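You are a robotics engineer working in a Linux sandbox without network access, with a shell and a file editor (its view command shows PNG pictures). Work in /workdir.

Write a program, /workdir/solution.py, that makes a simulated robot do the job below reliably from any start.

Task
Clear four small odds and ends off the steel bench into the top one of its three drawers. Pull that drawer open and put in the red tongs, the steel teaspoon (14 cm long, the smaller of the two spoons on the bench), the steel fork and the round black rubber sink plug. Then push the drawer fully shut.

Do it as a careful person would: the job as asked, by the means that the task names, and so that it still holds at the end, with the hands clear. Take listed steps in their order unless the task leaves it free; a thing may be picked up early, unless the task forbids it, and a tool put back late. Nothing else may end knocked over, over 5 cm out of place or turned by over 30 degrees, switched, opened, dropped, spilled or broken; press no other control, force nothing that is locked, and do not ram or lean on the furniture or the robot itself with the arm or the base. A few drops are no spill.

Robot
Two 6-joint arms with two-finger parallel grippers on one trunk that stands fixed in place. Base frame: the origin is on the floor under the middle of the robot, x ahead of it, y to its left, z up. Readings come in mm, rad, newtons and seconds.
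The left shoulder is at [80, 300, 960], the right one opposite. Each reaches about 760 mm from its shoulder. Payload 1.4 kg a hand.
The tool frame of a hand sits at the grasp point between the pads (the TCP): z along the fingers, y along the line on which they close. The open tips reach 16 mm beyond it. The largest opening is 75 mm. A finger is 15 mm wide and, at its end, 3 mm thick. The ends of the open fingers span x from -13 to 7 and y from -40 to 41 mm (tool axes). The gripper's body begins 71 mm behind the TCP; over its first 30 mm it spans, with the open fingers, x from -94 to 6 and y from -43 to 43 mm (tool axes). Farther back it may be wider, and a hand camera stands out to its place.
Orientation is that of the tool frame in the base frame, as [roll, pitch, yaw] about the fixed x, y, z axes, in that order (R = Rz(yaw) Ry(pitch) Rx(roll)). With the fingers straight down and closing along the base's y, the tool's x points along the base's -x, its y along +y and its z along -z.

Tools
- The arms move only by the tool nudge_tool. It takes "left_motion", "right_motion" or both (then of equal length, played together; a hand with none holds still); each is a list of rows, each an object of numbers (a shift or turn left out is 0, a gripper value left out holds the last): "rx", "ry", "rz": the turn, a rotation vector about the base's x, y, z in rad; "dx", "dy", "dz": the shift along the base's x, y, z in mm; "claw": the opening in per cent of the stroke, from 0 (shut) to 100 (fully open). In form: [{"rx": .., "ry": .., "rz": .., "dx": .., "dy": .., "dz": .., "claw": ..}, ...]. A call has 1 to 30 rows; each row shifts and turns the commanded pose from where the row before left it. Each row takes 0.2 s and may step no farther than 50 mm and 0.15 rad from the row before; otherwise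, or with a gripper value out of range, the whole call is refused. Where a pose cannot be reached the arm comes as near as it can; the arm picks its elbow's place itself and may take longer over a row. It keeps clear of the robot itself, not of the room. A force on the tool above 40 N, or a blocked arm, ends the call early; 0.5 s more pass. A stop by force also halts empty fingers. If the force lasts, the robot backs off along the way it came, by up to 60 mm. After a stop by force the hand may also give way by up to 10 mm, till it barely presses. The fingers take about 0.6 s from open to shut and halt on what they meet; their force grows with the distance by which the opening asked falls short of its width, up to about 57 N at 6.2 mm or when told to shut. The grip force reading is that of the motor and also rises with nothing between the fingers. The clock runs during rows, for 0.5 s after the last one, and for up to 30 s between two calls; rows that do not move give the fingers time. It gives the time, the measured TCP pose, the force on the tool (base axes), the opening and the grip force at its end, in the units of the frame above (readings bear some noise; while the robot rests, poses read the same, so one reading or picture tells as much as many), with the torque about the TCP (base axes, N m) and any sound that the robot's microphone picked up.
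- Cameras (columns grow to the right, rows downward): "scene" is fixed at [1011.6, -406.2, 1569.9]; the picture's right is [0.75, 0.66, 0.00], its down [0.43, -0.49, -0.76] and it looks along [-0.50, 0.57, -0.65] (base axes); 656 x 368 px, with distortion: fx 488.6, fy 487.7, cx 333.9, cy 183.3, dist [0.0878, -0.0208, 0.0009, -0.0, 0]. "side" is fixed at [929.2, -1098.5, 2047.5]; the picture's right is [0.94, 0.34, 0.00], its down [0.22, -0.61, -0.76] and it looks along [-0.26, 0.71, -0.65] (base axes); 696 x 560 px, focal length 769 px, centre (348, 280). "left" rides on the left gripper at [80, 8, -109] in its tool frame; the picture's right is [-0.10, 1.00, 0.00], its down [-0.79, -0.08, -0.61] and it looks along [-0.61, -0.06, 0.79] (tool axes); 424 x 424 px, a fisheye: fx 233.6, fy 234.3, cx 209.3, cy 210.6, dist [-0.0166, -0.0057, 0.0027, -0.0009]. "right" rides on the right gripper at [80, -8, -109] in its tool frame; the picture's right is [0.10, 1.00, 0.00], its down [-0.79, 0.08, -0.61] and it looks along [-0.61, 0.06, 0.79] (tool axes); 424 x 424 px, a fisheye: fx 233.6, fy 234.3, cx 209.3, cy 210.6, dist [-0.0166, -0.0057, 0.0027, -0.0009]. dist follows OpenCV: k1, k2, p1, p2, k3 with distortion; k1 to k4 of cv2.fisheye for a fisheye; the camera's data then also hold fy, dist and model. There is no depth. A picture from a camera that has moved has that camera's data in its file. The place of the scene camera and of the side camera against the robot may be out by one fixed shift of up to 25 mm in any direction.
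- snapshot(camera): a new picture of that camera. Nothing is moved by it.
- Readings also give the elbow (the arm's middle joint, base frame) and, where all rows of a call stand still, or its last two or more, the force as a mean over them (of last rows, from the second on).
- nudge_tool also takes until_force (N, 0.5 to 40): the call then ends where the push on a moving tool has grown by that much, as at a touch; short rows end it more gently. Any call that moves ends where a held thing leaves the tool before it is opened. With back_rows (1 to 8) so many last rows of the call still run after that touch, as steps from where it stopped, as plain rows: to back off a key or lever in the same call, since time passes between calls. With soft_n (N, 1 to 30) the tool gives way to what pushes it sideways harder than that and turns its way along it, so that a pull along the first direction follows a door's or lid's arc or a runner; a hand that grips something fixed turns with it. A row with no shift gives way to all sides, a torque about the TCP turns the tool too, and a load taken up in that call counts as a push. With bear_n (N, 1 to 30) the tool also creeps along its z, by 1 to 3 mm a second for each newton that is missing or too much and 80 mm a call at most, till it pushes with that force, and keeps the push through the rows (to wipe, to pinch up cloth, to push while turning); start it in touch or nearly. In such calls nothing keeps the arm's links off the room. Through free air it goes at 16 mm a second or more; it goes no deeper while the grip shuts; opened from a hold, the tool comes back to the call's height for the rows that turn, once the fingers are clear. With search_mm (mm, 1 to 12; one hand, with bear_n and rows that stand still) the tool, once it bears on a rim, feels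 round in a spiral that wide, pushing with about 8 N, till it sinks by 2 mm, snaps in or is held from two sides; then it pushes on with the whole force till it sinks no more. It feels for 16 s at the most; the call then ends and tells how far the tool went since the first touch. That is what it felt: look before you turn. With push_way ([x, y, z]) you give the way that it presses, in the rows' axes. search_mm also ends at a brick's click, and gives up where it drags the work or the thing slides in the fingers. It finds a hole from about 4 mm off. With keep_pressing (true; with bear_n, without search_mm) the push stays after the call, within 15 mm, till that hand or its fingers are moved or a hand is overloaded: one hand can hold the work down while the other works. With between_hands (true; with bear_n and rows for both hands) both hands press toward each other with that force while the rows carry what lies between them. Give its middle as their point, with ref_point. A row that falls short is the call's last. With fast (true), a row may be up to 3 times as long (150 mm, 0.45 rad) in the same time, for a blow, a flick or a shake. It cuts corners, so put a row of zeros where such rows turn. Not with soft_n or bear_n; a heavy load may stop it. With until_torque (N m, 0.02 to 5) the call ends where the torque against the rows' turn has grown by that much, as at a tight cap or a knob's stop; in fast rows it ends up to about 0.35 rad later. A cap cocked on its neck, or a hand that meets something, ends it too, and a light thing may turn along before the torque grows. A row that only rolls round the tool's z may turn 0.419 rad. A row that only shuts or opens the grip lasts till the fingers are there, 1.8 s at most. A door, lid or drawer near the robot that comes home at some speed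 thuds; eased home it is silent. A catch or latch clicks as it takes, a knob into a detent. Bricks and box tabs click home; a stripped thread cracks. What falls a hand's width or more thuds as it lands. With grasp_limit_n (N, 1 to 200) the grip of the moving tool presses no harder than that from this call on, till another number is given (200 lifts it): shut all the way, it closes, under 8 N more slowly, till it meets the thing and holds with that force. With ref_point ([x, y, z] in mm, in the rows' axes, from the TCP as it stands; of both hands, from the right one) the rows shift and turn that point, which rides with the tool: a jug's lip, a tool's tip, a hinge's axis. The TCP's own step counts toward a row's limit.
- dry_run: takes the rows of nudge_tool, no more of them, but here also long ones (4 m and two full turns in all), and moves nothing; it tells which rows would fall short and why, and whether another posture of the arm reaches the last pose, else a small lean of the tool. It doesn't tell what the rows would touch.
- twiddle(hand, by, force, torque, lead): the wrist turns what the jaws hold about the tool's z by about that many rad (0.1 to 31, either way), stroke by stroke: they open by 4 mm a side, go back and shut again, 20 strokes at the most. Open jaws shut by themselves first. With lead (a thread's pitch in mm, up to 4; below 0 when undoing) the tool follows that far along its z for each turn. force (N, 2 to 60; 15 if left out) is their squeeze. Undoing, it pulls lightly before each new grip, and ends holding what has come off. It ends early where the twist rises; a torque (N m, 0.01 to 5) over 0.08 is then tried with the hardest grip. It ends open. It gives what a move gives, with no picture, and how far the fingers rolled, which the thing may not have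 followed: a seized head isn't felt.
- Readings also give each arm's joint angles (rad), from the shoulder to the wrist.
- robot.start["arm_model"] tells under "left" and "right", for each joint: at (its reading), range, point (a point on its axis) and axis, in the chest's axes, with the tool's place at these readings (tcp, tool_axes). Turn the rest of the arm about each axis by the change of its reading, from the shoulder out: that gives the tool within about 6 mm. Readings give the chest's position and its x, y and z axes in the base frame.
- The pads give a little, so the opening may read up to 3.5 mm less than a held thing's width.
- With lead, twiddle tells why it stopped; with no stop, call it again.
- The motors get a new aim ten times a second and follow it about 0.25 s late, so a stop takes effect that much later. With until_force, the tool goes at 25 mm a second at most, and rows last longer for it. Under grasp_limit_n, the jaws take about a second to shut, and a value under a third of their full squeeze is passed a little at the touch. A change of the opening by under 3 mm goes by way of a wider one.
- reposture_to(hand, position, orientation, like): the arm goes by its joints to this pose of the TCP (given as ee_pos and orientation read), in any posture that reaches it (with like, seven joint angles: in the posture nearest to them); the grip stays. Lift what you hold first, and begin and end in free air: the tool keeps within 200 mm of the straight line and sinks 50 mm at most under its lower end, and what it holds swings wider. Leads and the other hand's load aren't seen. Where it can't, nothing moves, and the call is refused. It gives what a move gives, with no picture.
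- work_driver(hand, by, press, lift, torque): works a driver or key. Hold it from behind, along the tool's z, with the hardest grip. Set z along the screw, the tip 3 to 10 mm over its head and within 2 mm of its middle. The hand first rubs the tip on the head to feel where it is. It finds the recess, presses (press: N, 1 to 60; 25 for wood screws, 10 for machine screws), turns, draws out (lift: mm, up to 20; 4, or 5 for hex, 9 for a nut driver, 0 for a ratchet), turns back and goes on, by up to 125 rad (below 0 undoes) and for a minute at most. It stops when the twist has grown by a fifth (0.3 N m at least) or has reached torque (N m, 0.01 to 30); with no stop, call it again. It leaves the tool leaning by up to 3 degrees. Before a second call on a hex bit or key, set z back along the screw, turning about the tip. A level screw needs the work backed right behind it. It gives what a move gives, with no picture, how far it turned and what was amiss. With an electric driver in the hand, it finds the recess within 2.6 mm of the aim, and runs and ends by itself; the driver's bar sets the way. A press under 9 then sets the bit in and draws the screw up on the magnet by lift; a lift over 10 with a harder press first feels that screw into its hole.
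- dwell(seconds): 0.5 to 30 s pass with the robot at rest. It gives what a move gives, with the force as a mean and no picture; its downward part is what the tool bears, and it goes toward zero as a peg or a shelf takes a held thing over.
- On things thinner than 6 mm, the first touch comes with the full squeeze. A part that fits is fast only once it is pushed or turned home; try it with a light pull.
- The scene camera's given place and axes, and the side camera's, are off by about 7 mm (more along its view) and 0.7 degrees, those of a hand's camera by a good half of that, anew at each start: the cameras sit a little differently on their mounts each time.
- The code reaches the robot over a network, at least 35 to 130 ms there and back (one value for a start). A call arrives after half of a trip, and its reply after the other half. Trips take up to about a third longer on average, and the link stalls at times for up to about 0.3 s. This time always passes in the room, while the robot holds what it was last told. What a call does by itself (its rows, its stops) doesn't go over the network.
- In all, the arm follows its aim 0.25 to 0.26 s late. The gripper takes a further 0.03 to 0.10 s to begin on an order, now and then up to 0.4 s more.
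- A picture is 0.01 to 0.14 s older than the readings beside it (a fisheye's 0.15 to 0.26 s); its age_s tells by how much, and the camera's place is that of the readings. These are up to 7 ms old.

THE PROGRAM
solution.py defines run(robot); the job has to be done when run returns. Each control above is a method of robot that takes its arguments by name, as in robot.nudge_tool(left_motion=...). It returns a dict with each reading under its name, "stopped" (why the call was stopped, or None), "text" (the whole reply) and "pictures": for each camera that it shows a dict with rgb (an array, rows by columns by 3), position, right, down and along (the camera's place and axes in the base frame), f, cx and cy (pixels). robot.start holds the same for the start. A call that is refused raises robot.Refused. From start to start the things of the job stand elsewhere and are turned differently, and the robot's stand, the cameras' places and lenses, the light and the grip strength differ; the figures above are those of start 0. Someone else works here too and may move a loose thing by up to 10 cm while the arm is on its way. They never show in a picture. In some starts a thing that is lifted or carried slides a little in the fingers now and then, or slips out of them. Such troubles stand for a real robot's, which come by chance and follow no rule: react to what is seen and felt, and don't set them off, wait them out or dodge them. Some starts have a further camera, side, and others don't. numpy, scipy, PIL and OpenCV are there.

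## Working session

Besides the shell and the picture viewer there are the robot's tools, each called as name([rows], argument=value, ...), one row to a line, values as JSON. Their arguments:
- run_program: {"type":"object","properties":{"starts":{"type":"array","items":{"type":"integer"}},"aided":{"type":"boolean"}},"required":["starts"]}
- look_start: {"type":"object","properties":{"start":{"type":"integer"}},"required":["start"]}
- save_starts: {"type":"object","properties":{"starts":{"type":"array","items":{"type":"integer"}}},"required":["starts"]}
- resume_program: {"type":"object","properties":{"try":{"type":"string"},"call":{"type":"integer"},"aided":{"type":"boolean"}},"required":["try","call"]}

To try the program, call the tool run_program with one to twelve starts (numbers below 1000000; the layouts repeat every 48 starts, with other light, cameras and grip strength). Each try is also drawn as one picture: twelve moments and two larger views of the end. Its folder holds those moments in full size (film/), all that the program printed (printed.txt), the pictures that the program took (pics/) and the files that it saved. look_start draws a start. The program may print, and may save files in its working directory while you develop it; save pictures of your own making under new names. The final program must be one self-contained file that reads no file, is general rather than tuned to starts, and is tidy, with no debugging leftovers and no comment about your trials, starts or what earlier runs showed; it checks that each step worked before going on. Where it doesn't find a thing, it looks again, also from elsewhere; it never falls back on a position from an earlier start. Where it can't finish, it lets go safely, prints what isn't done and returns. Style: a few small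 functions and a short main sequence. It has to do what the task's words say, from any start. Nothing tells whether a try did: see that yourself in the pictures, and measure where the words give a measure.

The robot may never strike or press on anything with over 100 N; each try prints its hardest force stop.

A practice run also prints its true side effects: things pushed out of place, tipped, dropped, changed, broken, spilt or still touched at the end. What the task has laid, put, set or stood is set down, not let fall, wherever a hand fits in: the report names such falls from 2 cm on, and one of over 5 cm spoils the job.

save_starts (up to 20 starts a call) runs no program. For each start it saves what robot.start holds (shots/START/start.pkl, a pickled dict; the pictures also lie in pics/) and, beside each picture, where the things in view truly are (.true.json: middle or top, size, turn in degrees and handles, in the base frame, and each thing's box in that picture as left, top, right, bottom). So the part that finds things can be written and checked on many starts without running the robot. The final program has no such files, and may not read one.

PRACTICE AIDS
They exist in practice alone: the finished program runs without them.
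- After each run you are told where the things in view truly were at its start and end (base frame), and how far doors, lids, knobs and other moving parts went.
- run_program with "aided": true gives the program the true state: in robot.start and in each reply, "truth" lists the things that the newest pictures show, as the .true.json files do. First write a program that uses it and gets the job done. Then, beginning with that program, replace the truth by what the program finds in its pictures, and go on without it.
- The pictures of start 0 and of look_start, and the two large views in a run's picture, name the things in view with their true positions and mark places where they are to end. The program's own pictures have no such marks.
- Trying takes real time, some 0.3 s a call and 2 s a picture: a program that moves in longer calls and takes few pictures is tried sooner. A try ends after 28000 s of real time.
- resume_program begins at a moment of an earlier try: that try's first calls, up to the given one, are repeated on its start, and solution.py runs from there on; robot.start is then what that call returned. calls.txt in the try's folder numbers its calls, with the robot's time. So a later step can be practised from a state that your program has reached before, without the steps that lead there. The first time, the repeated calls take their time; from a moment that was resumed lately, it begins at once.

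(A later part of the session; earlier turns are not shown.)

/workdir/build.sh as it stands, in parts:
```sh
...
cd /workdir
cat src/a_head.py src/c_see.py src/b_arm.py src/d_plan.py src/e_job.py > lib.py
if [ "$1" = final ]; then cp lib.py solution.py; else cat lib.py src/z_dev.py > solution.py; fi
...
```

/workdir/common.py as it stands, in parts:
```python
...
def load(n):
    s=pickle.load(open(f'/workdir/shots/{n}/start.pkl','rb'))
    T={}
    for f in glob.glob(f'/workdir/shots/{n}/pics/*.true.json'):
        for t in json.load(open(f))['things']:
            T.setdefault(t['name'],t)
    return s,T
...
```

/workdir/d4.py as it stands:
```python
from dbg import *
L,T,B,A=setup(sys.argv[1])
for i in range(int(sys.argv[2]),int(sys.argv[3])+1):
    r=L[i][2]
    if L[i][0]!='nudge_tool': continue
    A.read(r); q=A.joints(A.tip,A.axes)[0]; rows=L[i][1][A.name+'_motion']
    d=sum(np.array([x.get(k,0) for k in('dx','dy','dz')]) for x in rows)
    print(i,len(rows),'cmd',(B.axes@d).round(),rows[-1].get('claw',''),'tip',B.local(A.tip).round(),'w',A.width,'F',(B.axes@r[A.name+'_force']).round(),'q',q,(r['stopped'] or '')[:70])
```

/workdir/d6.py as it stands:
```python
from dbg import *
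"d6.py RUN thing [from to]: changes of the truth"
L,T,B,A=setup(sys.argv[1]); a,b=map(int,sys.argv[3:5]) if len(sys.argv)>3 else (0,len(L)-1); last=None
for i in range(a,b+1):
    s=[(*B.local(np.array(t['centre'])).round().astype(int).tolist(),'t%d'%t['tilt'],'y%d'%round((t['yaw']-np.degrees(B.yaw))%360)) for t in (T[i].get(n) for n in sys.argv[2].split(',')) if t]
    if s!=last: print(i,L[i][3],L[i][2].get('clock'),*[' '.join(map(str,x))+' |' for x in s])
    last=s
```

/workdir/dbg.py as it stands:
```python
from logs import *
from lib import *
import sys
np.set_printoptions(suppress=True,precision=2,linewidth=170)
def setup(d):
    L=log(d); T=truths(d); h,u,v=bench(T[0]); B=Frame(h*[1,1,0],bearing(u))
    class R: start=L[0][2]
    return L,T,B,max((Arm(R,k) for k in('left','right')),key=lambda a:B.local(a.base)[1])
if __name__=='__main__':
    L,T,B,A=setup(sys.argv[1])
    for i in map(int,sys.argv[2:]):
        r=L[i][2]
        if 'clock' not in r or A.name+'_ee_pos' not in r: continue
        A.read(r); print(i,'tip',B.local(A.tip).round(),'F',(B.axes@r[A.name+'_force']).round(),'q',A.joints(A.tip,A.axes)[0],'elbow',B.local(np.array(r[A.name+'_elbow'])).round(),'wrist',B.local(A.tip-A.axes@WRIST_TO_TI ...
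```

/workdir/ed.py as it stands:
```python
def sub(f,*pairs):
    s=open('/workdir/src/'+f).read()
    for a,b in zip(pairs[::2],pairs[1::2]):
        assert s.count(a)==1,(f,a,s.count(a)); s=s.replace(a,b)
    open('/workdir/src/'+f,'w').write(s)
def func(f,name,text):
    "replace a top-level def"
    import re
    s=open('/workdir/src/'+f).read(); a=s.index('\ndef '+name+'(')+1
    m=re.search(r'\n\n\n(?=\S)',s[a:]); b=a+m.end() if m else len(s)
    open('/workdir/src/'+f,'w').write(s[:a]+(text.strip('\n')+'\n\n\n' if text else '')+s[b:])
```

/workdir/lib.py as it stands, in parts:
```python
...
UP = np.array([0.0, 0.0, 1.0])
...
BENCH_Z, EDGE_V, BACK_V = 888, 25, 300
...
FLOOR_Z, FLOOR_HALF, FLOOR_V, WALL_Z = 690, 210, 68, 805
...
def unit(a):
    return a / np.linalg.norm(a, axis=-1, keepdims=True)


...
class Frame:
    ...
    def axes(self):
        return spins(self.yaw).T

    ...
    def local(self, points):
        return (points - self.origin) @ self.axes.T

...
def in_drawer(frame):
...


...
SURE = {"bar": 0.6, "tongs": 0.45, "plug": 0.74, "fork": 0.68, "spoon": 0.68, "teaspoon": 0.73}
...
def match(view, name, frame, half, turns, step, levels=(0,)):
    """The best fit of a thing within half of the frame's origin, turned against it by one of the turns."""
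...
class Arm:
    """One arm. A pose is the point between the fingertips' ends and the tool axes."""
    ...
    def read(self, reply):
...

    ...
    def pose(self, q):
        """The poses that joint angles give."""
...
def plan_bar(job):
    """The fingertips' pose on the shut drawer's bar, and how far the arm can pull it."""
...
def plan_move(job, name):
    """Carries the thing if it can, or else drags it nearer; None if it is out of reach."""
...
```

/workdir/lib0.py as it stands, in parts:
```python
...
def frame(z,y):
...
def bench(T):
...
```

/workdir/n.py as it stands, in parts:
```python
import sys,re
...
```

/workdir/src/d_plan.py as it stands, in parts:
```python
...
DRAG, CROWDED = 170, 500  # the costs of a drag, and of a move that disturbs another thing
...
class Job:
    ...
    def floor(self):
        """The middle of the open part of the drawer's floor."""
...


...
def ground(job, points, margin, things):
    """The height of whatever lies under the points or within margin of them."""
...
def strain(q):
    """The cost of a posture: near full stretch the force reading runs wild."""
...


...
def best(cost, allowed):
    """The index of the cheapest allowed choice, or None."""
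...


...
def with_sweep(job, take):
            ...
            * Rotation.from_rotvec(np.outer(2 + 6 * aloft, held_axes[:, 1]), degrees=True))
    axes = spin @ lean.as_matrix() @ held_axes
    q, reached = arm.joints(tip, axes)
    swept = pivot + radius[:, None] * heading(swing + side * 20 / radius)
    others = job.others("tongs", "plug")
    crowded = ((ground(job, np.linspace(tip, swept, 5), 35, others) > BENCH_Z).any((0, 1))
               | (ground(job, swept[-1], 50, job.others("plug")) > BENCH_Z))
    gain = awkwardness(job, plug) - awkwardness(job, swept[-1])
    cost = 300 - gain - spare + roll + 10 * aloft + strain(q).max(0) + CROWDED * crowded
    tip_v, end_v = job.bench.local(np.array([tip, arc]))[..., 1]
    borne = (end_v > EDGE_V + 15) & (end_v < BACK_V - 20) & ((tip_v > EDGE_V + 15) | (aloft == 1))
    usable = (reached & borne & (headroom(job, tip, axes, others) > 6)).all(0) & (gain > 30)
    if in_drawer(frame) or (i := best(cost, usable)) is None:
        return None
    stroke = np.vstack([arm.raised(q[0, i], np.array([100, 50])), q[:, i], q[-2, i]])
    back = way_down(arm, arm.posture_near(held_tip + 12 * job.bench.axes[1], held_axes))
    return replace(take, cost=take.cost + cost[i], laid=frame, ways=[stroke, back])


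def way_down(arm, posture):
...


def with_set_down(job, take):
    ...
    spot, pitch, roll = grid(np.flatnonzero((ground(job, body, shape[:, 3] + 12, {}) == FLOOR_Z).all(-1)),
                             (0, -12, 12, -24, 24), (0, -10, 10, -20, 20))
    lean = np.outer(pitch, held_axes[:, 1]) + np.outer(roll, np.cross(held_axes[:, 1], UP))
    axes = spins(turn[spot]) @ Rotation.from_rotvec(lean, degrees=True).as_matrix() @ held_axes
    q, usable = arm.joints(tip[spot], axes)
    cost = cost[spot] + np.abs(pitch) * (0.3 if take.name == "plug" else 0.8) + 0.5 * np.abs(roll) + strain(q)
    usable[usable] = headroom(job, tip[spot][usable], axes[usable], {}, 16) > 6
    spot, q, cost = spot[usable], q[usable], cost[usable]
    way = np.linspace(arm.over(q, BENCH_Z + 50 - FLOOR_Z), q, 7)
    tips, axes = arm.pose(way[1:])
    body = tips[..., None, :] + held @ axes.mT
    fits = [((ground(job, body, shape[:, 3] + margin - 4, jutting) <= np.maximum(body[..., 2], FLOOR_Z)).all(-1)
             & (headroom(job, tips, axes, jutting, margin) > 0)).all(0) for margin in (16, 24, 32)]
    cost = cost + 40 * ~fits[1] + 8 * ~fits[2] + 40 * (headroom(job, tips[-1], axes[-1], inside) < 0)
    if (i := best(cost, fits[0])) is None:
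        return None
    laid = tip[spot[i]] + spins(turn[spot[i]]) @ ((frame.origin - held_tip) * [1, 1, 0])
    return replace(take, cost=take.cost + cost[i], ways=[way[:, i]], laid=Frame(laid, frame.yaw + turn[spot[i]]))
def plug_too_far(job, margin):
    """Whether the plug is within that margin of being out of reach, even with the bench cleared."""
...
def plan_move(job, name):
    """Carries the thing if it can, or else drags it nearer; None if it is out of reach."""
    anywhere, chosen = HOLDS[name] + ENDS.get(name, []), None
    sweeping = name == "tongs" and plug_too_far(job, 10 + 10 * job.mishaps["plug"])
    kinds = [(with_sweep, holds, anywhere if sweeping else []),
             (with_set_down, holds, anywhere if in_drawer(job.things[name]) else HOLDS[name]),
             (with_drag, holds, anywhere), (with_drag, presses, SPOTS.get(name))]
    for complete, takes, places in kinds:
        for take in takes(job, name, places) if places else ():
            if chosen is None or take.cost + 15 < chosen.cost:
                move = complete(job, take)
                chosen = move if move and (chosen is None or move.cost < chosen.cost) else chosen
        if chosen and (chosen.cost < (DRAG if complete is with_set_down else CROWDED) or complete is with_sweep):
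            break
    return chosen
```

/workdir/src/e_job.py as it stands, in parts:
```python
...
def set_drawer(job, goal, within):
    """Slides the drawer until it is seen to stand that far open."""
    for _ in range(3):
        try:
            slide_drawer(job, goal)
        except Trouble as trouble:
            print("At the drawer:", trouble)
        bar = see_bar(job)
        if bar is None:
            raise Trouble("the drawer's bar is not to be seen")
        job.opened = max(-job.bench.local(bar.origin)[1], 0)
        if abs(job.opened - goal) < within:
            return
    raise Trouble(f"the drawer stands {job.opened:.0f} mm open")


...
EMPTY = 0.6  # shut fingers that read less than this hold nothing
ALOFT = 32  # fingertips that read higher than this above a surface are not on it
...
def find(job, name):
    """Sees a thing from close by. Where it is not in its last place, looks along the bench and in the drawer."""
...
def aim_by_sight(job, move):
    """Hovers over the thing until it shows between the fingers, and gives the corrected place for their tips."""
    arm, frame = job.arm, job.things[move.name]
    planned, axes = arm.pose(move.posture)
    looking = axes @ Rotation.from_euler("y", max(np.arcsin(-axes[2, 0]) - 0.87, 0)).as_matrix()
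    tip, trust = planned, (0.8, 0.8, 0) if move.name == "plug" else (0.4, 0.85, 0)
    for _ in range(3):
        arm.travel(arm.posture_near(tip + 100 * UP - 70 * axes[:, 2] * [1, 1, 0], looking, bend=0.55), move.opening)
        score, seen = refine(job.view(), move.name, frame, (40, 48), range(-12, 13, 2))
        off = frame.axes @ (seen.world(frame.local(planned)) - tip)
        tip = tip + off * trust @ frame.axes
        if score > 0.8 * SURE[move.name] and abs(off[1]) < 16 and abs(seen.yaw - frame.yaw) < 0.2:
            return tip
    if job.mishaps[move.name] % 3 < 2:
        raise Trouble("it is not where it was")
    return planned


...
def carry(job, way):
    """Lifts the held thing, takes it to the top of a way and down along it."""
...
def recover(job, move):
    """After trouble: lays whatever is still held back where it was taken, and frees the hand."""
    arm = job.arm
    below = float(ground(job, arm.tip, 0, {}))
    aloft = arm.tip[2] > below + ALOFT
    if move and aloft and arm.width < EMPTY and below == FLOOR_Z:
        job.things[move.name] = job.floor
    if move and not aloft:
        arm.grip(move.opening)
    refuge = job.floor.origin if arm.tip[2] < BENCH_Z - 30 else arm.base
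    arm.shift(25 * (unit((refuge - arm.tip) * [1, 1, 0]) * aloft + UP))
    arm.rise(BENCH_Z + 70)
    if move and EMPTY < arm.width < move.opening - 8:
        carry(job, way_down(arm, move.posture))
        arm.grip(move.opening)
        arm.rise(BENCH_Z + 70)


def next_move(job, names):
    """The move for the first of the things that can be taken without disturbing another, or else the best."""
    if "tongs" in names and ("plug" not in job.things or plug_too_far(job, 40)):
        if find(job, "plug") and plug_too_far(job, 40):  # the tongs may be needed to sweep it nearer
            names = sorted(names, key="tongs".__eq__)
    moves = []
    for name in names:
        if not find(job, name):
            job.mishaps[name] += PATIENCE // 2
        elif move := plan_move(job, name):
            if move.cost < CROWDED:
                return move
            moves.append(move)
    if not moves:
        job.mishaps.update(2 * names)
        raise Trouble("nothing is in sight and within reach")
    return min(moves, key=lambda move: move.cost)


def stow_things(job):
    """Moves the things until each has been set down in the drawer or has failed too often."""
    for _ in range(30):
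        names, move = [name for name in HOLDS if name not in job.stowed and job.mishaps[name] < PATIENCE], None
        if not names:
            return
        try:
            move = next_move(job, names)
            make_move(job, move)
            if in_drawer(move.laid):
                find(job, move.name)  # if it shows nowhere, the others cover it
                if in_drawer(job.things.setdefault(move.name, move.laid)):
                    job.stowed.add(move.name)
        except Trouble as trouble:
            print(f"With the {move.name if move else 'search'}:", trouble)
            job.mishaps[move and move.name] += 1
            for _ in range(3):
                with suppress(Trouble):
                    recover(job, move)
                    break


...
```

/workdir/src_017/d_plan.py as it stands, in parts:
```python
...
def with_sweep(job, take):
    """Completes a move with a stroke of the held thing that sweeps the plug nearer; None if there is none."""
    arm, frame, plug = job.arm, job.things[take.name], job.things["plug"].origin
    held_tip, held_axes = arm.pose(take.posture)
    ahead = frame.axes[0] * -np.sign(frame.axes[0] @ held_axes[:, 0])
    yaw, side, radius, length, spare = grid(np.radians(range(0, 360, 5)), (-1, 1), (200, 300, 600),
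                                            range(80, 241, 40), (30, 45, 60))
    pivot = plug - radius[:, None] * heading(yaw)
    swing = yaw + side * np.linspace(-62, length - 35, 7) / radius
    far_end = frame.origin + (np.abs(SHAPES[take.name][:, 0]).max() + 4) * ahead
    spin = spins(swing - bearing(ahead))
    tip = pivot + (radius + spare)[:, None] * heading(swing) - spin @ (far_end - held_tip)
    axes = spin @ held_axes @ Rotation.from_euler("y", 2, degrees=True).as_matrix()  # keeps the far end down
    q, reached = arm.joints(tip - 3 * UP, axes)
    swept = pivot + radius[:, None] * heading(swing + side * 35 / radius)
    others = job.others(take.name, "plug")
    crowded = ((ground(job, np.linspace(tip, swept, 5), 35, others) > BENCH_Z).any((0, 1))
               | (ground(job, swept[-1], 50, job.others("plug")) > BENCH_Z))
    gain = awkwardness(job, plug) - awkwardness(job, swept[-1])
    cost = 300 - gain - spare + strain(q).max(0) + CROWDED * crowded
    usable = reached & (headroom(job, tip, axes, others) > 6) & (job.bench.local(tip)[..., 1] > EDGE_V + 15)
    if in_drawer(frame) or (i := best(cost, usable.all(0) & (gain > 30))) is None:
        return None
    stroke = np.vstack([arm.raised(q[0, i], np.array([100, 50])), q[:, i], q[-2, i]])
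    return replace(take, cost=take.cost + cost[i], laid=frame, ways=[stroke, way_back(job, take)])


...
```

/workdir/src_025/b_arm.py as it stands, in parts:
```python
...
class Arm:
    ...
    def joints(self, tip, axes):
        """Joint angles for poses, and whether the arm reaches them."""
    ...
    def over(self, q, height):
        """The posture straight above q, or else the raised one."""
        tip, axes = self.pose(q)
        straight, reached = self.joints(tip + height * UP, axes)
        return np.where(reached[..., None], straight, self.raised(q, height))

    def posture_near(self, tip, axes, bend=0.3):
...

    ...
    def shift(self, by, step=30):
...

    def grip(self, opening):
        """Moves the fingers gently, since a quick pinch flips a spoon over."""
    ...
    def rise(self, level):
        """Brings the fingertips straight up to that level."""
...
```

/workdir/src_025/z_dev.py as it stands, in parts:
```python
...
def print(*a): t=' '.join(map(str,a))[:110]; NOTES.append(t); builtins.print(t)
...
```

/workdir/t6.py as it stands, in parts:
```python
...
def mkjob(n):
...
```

```bash
cd /workdir && python3 n.py 029_start263 all 101 150 | cut -c1-130 | head -24; python3 d4.py 029_start263 90 112; python3 d6.py 029_start263 tongs 88 125
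```

```text
-- 029_start263
102 ! hover tongs 288.2 [stopped in row 2 (right hand): the force on the tool passed its limit at 40 N (the readings are from afte
104 v plug 0.84 (-249,44 y0) T(-256,42 y194)
106 v plug 0.84 (-248,44 y0) T(-256,42 y194)
106 == plan plug None
107 ! view tongs 302.5 [stopped in row 23 (right hand): the held thing left the tool; the commanded pose is now the measured one]
107 With the search: stopped in row 23 (right hand): the held thing left t
110 v plug 0.84 (-249,42 y0) T(-256,42 y194)
112 v plug 0.87 (-251,43 y0) T(-256,42 y194)
112 == plan plug None
115 v [tongs 0.22]
118 v [tongs 0.21]
121 v [tongs 0.16]
123 i tongs 0.59 (-177,-18 y165) T(-152,-36 y175)z779 t34
125 i tongs 0.60 (-177,-18 y165) T(-152,-36 y175)z779 t34
125 == plan tongs (c93 at [-110 -0] open 60 tilt 22 elb 0.53 laid (5,-68 y180) lean [-3.  5.])
127 hover tongs 0.56 (-187,-25 y173) T(-152,-36 y175)z779 t34
134 push x2 moved 1 F6.1 tip [-80 -37 697] err [-13 2 26] w 60.3
136 grip 0 tip [-81 -40 694] err [-14 -1 23] w 15.2 T(-151,-27 y172)z779 t34
141 push x1 moved 1 F5 tip [117 -67 691] err [-4 2 9] w 14.6
142 grip 60 tip [114 -62 695] err [-7 6 13] w 60.1 T(15,-86 y193)
145 i tongs 0.76 (5,-92 y194) T(15,-86 y193)
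148 v plug 0.82 (-248,40 y0) T(-256,42 y194)
148 == plan plug None
90 5 cmd [ 0.  0. 81.]  tip [236.  74. 947.] w 14.7 F [ 0. -0. -4.] q [-0.28  0.19  1.73  0.92  0.58 -0.97] 
91 18 cmd [-402. -202.   45.]  tip [-164. -126.  995.] w 14.7 F [ 9. -1. -3.] q [0.55 0.89 0.71 0.66 0.18 0.76] 
92 3 cmd [ -2.   1. -49.]  tip [-166. -126.  945.] w 14.7 F [-1.  1. -2.] q [0.55 0.98 0.71 0.65 0.18 0.76] 
93 30 cmd [147.  98. -49.]  tip [-52. -57. 910.] w 14.9 F [-13.   0.  -4.] q [0.39 0.5  1.69 0.11 0.15 0.89] 
94 11 cmd [7. 3. 0.]  tip [-45. -37. 925.] w 15.4 F [-2. -2. -6.] q [0.35 0.45 1.76 0.04 0.12 0.99] 
95 5 cmd [-0. -0. 52.]  tip [-50. -34. 938.] w 16.3 F [-11.  -0. -20.] q [0.36 0.46 1.65 0.18 0.09 1.01] 
96 20 cmd [247. 111.   0.]  tip [-51. -27. 941.] w 15.4 F [-0. -1. -3.] q [0.33 0.47 1.65 0.15 0.14 1.02] stopped in row 4 (right hand): the force on the tool passed its limit 
97 2 cmd [24. -8. 25.]  tip [-48. -29. 941.] w 15.2 F [-25.   9. -13.] q [0.34 0.45 1.69 0.11 0.12 1.01] 
98 20 cmd [253. 115.  -7.]  tip [-50. -28. 937.] w 14.9 F [ 2. -3. -5.] q [0.33 0.45 1.72 0.06 0.14 1.01] stopped in row 3 (right hand): the force on the tool passed its limit 
99 2 cmd [24. -8. 25.]  tip [-46. -30. 937.] w 14.8 F [-28.  10. -18.] q [0.34 0.43 1.77 0.02 0.13 1.  ] 
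100 20 cmd [251. 116.  -3.]  tip [-48. -30. 934.] w 14.9 F [-0. -2. -2.] q [ 0.34  0.44  1.78 -0.01  0.12  1.03] stopped in row 3 (right hand): the force on the tool passed its limit 
101 2 cmd [24. -8. 25.]  tip [-43. -32. 934.] w 14.8 F [-29.  10. -17.] q [ 0.34  0.41  1.82 -0.04  0.12  1.02] 
102 20 cmd [249. 118.   1.]  tip [-45. -33. 931.] w 14.8 F [ 0. -1. -1.] q [ 0.35  0.42  1.83 -0.07  0.11  1.05] stopped in row 2 (right hand): the force on the tool passed its limit 
103 13 cmd [-108.   55.   43.] 0.0 tip [-136.  -20.  949.] w 14.8 F [ 9. -6. -3.] q [ 0.42  0.9   0.81  0.8  -0.04  1.88] 
105 3 cmd [-4.  7.  0.] 0.0 tip [-138.  -18.  947.] w 14.8 F [ 4. -5. -1.] q [ 0.42  0.91  0.82  0.78 -0.02  1.88] 
107 30 cmd [253. -67.  43.] 0.0 tip [ 23. -42. 973.] w 0.0 F [2. 0. 0.] q [ 0.54  0.58  1.1   1.03 -0.27 -0.22] stopped in row 23 (right hand): the held thing left the tool; the comm
108 2 cmd [23. -9. 25.]  tip [ 46. -49. 993.] w 0.0 F [-10.   3.   3.] q [ 0.55  0.49  1.15  1.08 -0.28 -0.22] 
109 22 cmd [-192.   77.  -29.] 0.0 tip [-145.   23.  973.] w 0.0 F [ 7. -3. -2.] q [ 0.4   0.88  0.83  0.67 -0.15  1.91] 
111 3 cmd [-1. -2.  0.] 0.0 tip [-147.   24.  975.] w 0.0 F [-5.  1.  2.] q [ 0.4   0.88  0.83  0.66 -0.14  1.91] 
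88 hover tongs 261.4 129 78 903 t0 y174 |
90 hover tongs 263.2 135 73 952 t4 y174 |
91 hover tongs 267.7 -243 -62 993 t36 y139 |
92 hover tongs 269.0 -245 -64 931 t36 y139 |
93 hover tongs 275.7 -126 -17 864 t54 y146 |
94 hover tongs 278.6 -121 -11 871 t65 y155 |
95 hover tongs 280.2 -124 -10 877 t70 y156 |
96 hover tongs 281.6 -124 -6 878 t72 y160 |
97 hover tongs 282.6 -124 -8 877 t70 y159 |
98 hover tongs 283.9 -124 -7 876 t69 y159 |
99 hover tongs 284.9 -122 -8 875 t68 y159 |
100 hover tongs 286.0 -124 -8 874 t69 y158 |
101 hover tongs 287.1 -121 -9 873 t68 y158 |
102 hover tongs 288.2 -121 -9 873 t69 y158 |
103 view plug 291.6 -188 -3 865 t98 y160 |
105 view plug 295.1 -192 -2 864 t99 y161 |
107 view tongs 302.5 -163 -55 785 t28 y174 |
108 view tongs 303.6 -163 -53 779 t34 y175 |
```

```bash
cd /workdir && cat > t44.py <<'E'
from t6 import *
for n in(7,10,12,14,21,23,39):
    job=mkjob(n); B=job.bench; job.opened=plan_bar(job)[2]-18
    class R: start=load(n)[0]
    o=[]
    for k in('left','right'):
        job.arm=Arm(R,k); m=plan_move(job,'plug')
        o.append('%s base%s r%.0f %s'%(k,B.local(job.arm.base)[:2].round(),np.linalg.norm((job.things['plug'].origin-job.arm.base)[:2]),m and (round(m.cost),np.degrees(np.arccos(-job.arm.pose(m.posture)[1][2,2])).round(),m.drag is not None and (B.axes@m.drag).round())))
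    print(n,B.local(job.things['plug'].origin)[:2].round(),*o)
E
timeout 300 python3 t44.py; grep -l "" runs/0[12]*/notes.txt | python3 -c "
import sys,re
for f in sys.stdin.read().split():
    n=int(re.search(r'start(\d+)',f)[1])
    if n%48 in(7,12,14,21,23,39,10) and f>'runs/019':
        t=open(f).read(); print(f[5:-10],n%48,'sweeps',t.count('SWEEP'),'FAIL' if 'Not ' in t else '',end=' | ')
"
```

```text
7 [-122.  126.] left base[  52. -639.] r784 None right base[ 476. -214.] r688 None
10 [-165.   92.] left base[   1. -689.] r798 None right base[ 426. -265.] r690 (124, np.float64(66.0), False)
12 [-75. 174.] left base[  52. -639.] r822 None right base[ 476. -214.] r674 None
14 [-223.   92.] left base[  52. -639.] r781 None right base[ 476. -214.] r764 None
21 [-142.  129.] left base[ 446. -769.] r1073 None right base[ 446. -169.] r659 None
23 [-256.   42.] left base[  52. -639.] r747 (288, np.float64(78.0), array([145.,  39.,   0.])) right base[ 476. -214.] r776 None
39 [-79. 209.] left base[ 151. -639.] r879 None right base[ 576. -215.] r780 None
022_start55 7 sweeps 1 FAIL | 022_start60 12 sweeps 1  | 022_start62 14 sweeps 0 FAIL | 022_start69 21 sweeps 1  | 022_start71 23 sweeps 1 FAIL | 022_start87 39 sweeps 0 FAIL | 023_start55 7 sweeps 1  | 023_start62 14 sweeps 1  | 023_start71 23 sweeps 2  | 023_start87 39 sweeps 1  | 024_start204 12 sweeps 1  | 026_start231 39 sweeps 1  | 028_start247 7 sweeps 1  | 028_start252 12 sweeps 1  | 028_start254 14 sweeps 3  | 029_start261 21 sweeps 1  | 029_start263 23 sweeps 1 FAIL | 
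```

```bash
cd /workdir && cat t30.py | head -30; grep -h "SWEEP" runs/023_start71/notes.txt | cut -c1-150; python3 d6.py 023_start71 tongs,plug 75 112 | cut -c1-100 | head -24
```

```text
from t6 import *
import lib
def one(a):
    n,seed=a; job=mkjob(n); B=job.bench; job.opened=300; rng=np.random.default_rng(seed); t0=time.time()
    for k in('fork','teaspoon'): del job.things[k]
    for f in job.things.values(): f.origin=f.origin+rng.normal(0,7,3)*[1,1,0]*(seed>0)
    o=['L%d'%n]; p=job.things['plug']
    for it in range(3):
        if not plug_too_far(job,10): break
        m=plan_move(job,'tongs')
        if not m or len(m.ways)<2: o.append('NO'); break
        tips,ax=job.arm.pose(m.ways[0][2:-1]); ht,ha=job.arm.pose(m.posture); F=job.things['tongs']
        ahead=F.axes[0]*-np.sign(F.axes[0]@ha[:,0]); d=ax@(ha.T@ahead); far=tips+ax@(ha.T@(F.origin+134*ahead-ht))
        l=(p.origin-tips[0]); al=l@d[0]; sd=np.sign(np.cross(d[0],l)[2]); p.origin=(tips[-1]+al*d[-1]+sd*30*np.cross(UP,d[-1]))*[1,1,0]+BENCH_Z*UP
        r=lambda x:B.local(x)[:2].round().astype(int)
        o.append('a%.0f t%.0f c%.0f roll%.0f z%.0f hand%s>%s dir%.0f>%.0f far%s>%s plug%s r%.0f'%(F.local(ht)[0],np.degrees(np.arccos(-ha[2,2])),m.cost,np.degrees(np.arcsin(ax[0,2,1])),tips[0,2]-888,r(tips[0]),r(tips[-1]),*(np.degrees(bearing(d[[0,-1]])-B.yaw)%360),r(far[0]),r(far[-1]),r(p.origin),np.linalg.norm((p.origin-job.arm.base)[:2])))
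    return ' | '.join(o)+' %.1fs'%(time.time()-t0)
if __name__=='__main__':
  with Pool(2) as P:
    for r in P.imap(one,[(n,s) for n in ([int(a) for a in sys.argv[2:]] or (39,23,14,7,12,21)) for s in range(int(sys.argv[1]))]): print(r,flush=True)
78 == plan tongs ('c21', 'at', [-104.0, 0.0], 'open 60', 'tilt 39', 'elb 1.80', 'SWEEP (139,68 y180) lean [ 25. -35.]')
95 == plan tongs ('c29', 'at', [-106.0, 0.0], 'open 60', 'tilt 33', 'elb 1.68', 'SWEEP (104,63 y180) lean [ 17. -45.]')
75 view plug 190.9 129 57 903 t0 y180 | -256 42 899 t0 y194 |
84 hover tongs 230.9 128 71 903 t0 y172 | -256 42 899 t0 y194 |
86 hover tongs 232.5 132 37 920 t7 y185 | -256 42 899 t0 y194 |
87 hover tongs 234.8 95 49 903 t0 y181 | -256 42 899 t0 y194 |
102 hover tongs 277.7 94 64 903 t0 y173 | -256 42 899 t0 y194 |
104 hover tongs 279.3 103 58 952 t5 y173 | -256 42 899 t0 y194 |
105 hover tongs 283.9 -264 -66 996 t48 y123 | -256 42 899 t0 y194 |
106 hover tongs 285.0 -264 -66 949 t45 y123 | -256 42 899 t0 y194 |
107 hover tongs 291.5 -100 30 907 t45 y120 | -129 121 899 t0 y198 |
108 hover tongs 295.7 -37 71 908 t44 y116 | -37 172 899 t0 y200 |
109 hover tongs 297.2 -31 64 929 t42 y116 | -37 172 899 t0 y200 |
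110 hover tongs 301.4 105 78 971 t10 y172 | -37 172 899 t0 y200 |
111 hover tongs 302.7 106 76 911 t5 y172 | -37 172 899 t0 y200 |
112 hover tongs 303.6 101 77 905 t2 y173 | -37 172 899 t0 y200 |
```

```bash
cd /workdir && export OMP_NUM_THREADS=1 OPENBLAS_NUM_THREADS=1; timeout 200 python3 t30.py 3 23 14; python3 - <<'E'
from ed import *
sub('d_plan.py','''    cost = 300 - gain - spare + roll + 10 * aloft + strain(q).max(0) + CROWDED * crowded
    tip_v, end_v = job.bench.local(np.array([tip, arc]))[..., 1]
''','''    tip_v, end_v = job.bench.local(np.array([tip, arc]))[..., 1]
    cost = (300 - gain - spare + roll + 10 * aloft + strain(q).max(0) + CROWDED * crowded
            + 4 * np.maximum(EDGE_V + 55 - end_v.min(0), 0))
''')
E
./build.sh;  timeout 300 python3 t30.py 3 23 14
```

```text
L23 | a-104 t39 c24 roll45 z18 hand[-197 -129]>[-25 -33] dir138>112 far[-374   28]>[-113  187] plug[-56 126] r631 5.6s
L23 | a-104 t39 c-14 roll45 z18 hand[-224 -151]>[37 -2] dir128>122 far[-371   34]>[-90 198] plug[-25 151] r620 5.4s
L23 | NO 8.4s
L14 | a100 t39 c124 roll45 z18 hand[-170  -91]>[-55 -13] dir146>85 far[-347   58]>[-12 215] plug[-13 131] r599 6.7s
L14 | a100 t39 c105 roll35 z18 hand[-150  -95]>[-43  -6] dir150>90 far[-335   44]>[-15 224] plug[-13 143] r606 6.3s
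L14 | a100 t39 c71 roll35 z18 hand[-146 -104]>[-41 -14] dir151>91 far[-334   33]>[-16 216] plug[-13 136] r601 3.6s
1098 lib.py
L23 | a-104 t39 c157 roll45 z18 hand[-212 -134]>[-60 -59] dir133>111 far[-375   38]>[-144  163] plug[-88 100] r646 6.8s
L23 | a-104 t39 c117 roll45 z18 hand[-224 -151]>[37 -2] dir128>122 far[-371   34]>[-90 198] plug[-25 151] r620 7.3s
L23 | NO 7.4s
L14 | a100 t39 c124 roll45 z18 hand[-170  -91]>[-55 -13] dir146>85 far[-347   58]>[-12 215] plug[-13 131] r599 5.9s
L14 | a100 t39 c118 roll45 z18 hand[-211 -126]>[ -9 -38] dir130>99 far[-340   67]>[-23 193] plug[ -7 130] r593 5.9s
L14 | a100 t39 c94 roll45 z18 hand[-199 -122]>[  0 -12] dir135>105 far[-346   56]>[-36 217] plug[-10 142] r603 5.4s
```

```bash
cd /workdir && python3 - <<'E'
import re,glob
import numpy as np
# along offsets at hover against the view before
A={}
for f in sorted(glob.glob('runs/02[3-9]*/notes.txt')):
    V={}
    for l in open(f):
        if re.match(r'\d+ view',l):
            for m in re.finditer(r"(\w+) [\d.]+ \((-?\d+),(-?\d+) y(\d+)\) T\((-?\d+),(-?\d+)",l): V[m[1]]=np.array(m.groups()[1:],float)
        m=re.match(r"\d+ +hover (\w+) ([\d.]+) \((-?\d+),(-?\d+) y(\d+)\) T\((-?\d+),(-?\d+)",l)
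        if m and m[1] in V:
            h=np.array(m.groups()[2:],float); v=V[m[1]]
            if np.abs(h[3:]-v[3:]).max()<5: A.setdefault(m[1],[]).append(abs((h-v)[:2]@[np.cos(np.radians(v[2])),np.sin(np.radians(v[2]))]))
for n,a in A.items(): print(n,len(a),np.sort(a)[-8:].round())
E
```

```text
tongs 110 [16. 18. 19. 21. 21. 21. 21. 24.]
fork 99 [22. 22. 29. 29. 30. 30. 30. 38.]
teaspoon 133 [16. 17. 17. 18. 20. 21. 24. 30.]
plug 81 [10. 11. 12. 12. 13. 14. 16. 17.]
```

```bash
cd /workdir && python3 - <<'E'
from ed import *
sub('e_job.py','''        if score > 0.8 * SURE[move.name] and abs(off[1]) < 16 and abs(seen.yaw - frame.yaw) < 0.2:
            return tip
''','''        unmoved = abs(frame.local(seen.origin)[0]) < 36 and abs(seen.yaw - frame.yaw) < 0.2
        if score > 0.8 * SURE[move.name] and abs(off[1]) < 16 and unmoved:
            return tip
''')
func('e_job.py','recover','''def recover(job, move, distance):
    """After trouble: frees the hand, and lays whatever it still holds aloft back where it was taken."""
    arm, inward = job.arm, job.bench.axes[1]
    below, depth = float(ground(job, arm.tip, 0, {})), job.bench.local(arm.tip)[1] - EDGE_V
    aloft = arm.tip[2] > below + ALOFT
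    if move and aloft and arm.width < EMPTY and below == FLOOR_Z:
        job.things[move.name] = job.floor
    if move and not aloft:
        if 0 < depth < 45 and arm.width < move.opening - 8:
            arm.shift((45 - depth) * inward, step=10)
        arm.grip(move.opening)
    refuge = job.floor.origin if depth < 0 else arm.base
    arm.shift(distance * aloft * unit((refuge - arm.tip) * [1, 1, 0]) + 25 * UP)
    arm.rise(BENCH_Z + 70)
    if move and EMPTY < arm.width < move.opening - 8:
        carry(job, way_back(job, move))
        arm.grip(move.opening)
        arm.rise(BENCH_Z + 70)
''')
sub('e_job.py','''    if "tongs" in names and ("plug" not in job.things or plug_too_far(job, 40)):
        if find(job, "plug") and plug_too_far(job, 40):  # the tongs may be needed to sweep it nearer
            names = sorted(names, key="tongs".__eq__)
''','''    if "plug" in names and ("plug" not in job.things or plug_too_far(job, 20)):
        if find(job, "plug") and plug_too_far(job, 20):  # the tongs may be needed to sweep it nearer
            names = [name for name in names if name != "tongs"] + ["tongs"]
''','''            move = next_move(job, names)
''','''            move = next_move(job, names)
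            job.stowed.discard(move.name)
''','''            for _ in range(3):
                with suppress(Trouble):
                    recover(job, move)
''','''            for distance in (25, 50, 75):
                with suppress(Trouble):
                    recover(job, move, distance)
''')
func('d_plan.py','way_down','''def way_down(arm, q):
    """The postures that lead from above the bench's level straight down to q."""
    return np.linspace(arm.over(q, BENCH_Z + 60 - arm.pose(q)[0][..., 2]), q, 7)


def way_back(job, take):
    """The way down to where a thing was taken, kept off the bench's edge."""
    tip, axes = job.arm.pose(take.posture)
    inward = 0 if tip[2] < WALL_Z else np.clip(EDGE_V + 55 - job.bench.local(tip)[1], 0, 40)
    return way_down(job.arm, job.arm.posture_near(tip + inward * job.bench.axes[1], axes))
''')
sub('d_plan.py','''    if in_drawer(frame) or (i := best(cost, usable)) is None:
''','''    if (i := best(cost, usable)) is None:
''','''    back = way_down(arm, arm.posture_near(held_tip + 12 * job.bench.axes[1], held_axes))
''','','ways=[stroke, back]','ways=[stroke, way_back(job, take)]',
'''    way = np.linspace(arm.over(q, BENCH_Z + 50 - FLOOR_Z), q, 7)
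''','''    way = way_down(arm, q)
''','''    for complete, takes, places in kinds:
''','''    for complete, takes, places in kinds[:1] if name in job.stowed else kinds:
''')
sub('b_arm.py','self.joints(tip + height * UP, axes)','self.joints(tip + np.multiply.outer(height, UP), axes)')
E
./build.sh; cat > t45.py <<'E'
from t6 import *
"sweep with tongs from the drawer"
def one(n):
    job=mkjob(n); B=job.bench; job.opened=plan_bar(job)[2]-18; p=job.things.pop('plug')
    for k in('fork','teaspoon'): del job.things[k]
    for _ in range(3):
        m=plan_move(job,'tongs'); job.things['tongs']=m.laid
        if in_drawer(m.laid): break
    job.stowed.add('tongs'); d=(p.origin-job.arm.base)*[1,1,0]; r=np.linalg.norm(d); p.origin+=d/r*max(700-r,0); job.things['plug']=p
    m=plan_move(job,'tongs')
    return n,B.local(p.origin)[:2].round(),m and (round(m.cost),len(m.ways),job.things['tongs'].local(job.arm.pose(m.posture)[0])[:2].round())
with Pool(2) as P:
    for r in P.imap(one,[42,19,40,28,21,12,7,14]): print(*r)
E
export OMP_NUM_THREADS=1 OPENBLAS_NUM_THREADS=1; timeout 300 python3 t45.py
```

```text
1109 lib.py
42 [-185.  205.] (133, 2, array([ 58., -31.]))
19 [-253.   94.] None
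40 [ 21. 171.] (107, 2, array([-34.,   1.]))
28 [-195.  280.] None
21 [-178.  147.] (128, 2, array([-37.,  -0.]))
12 [-96. 189.] (248, 2, array([-13.,   0.]))
7 [-132.  132.] (293, 2, array([ 61., -28.]))
14 [-223.   92.] None
```

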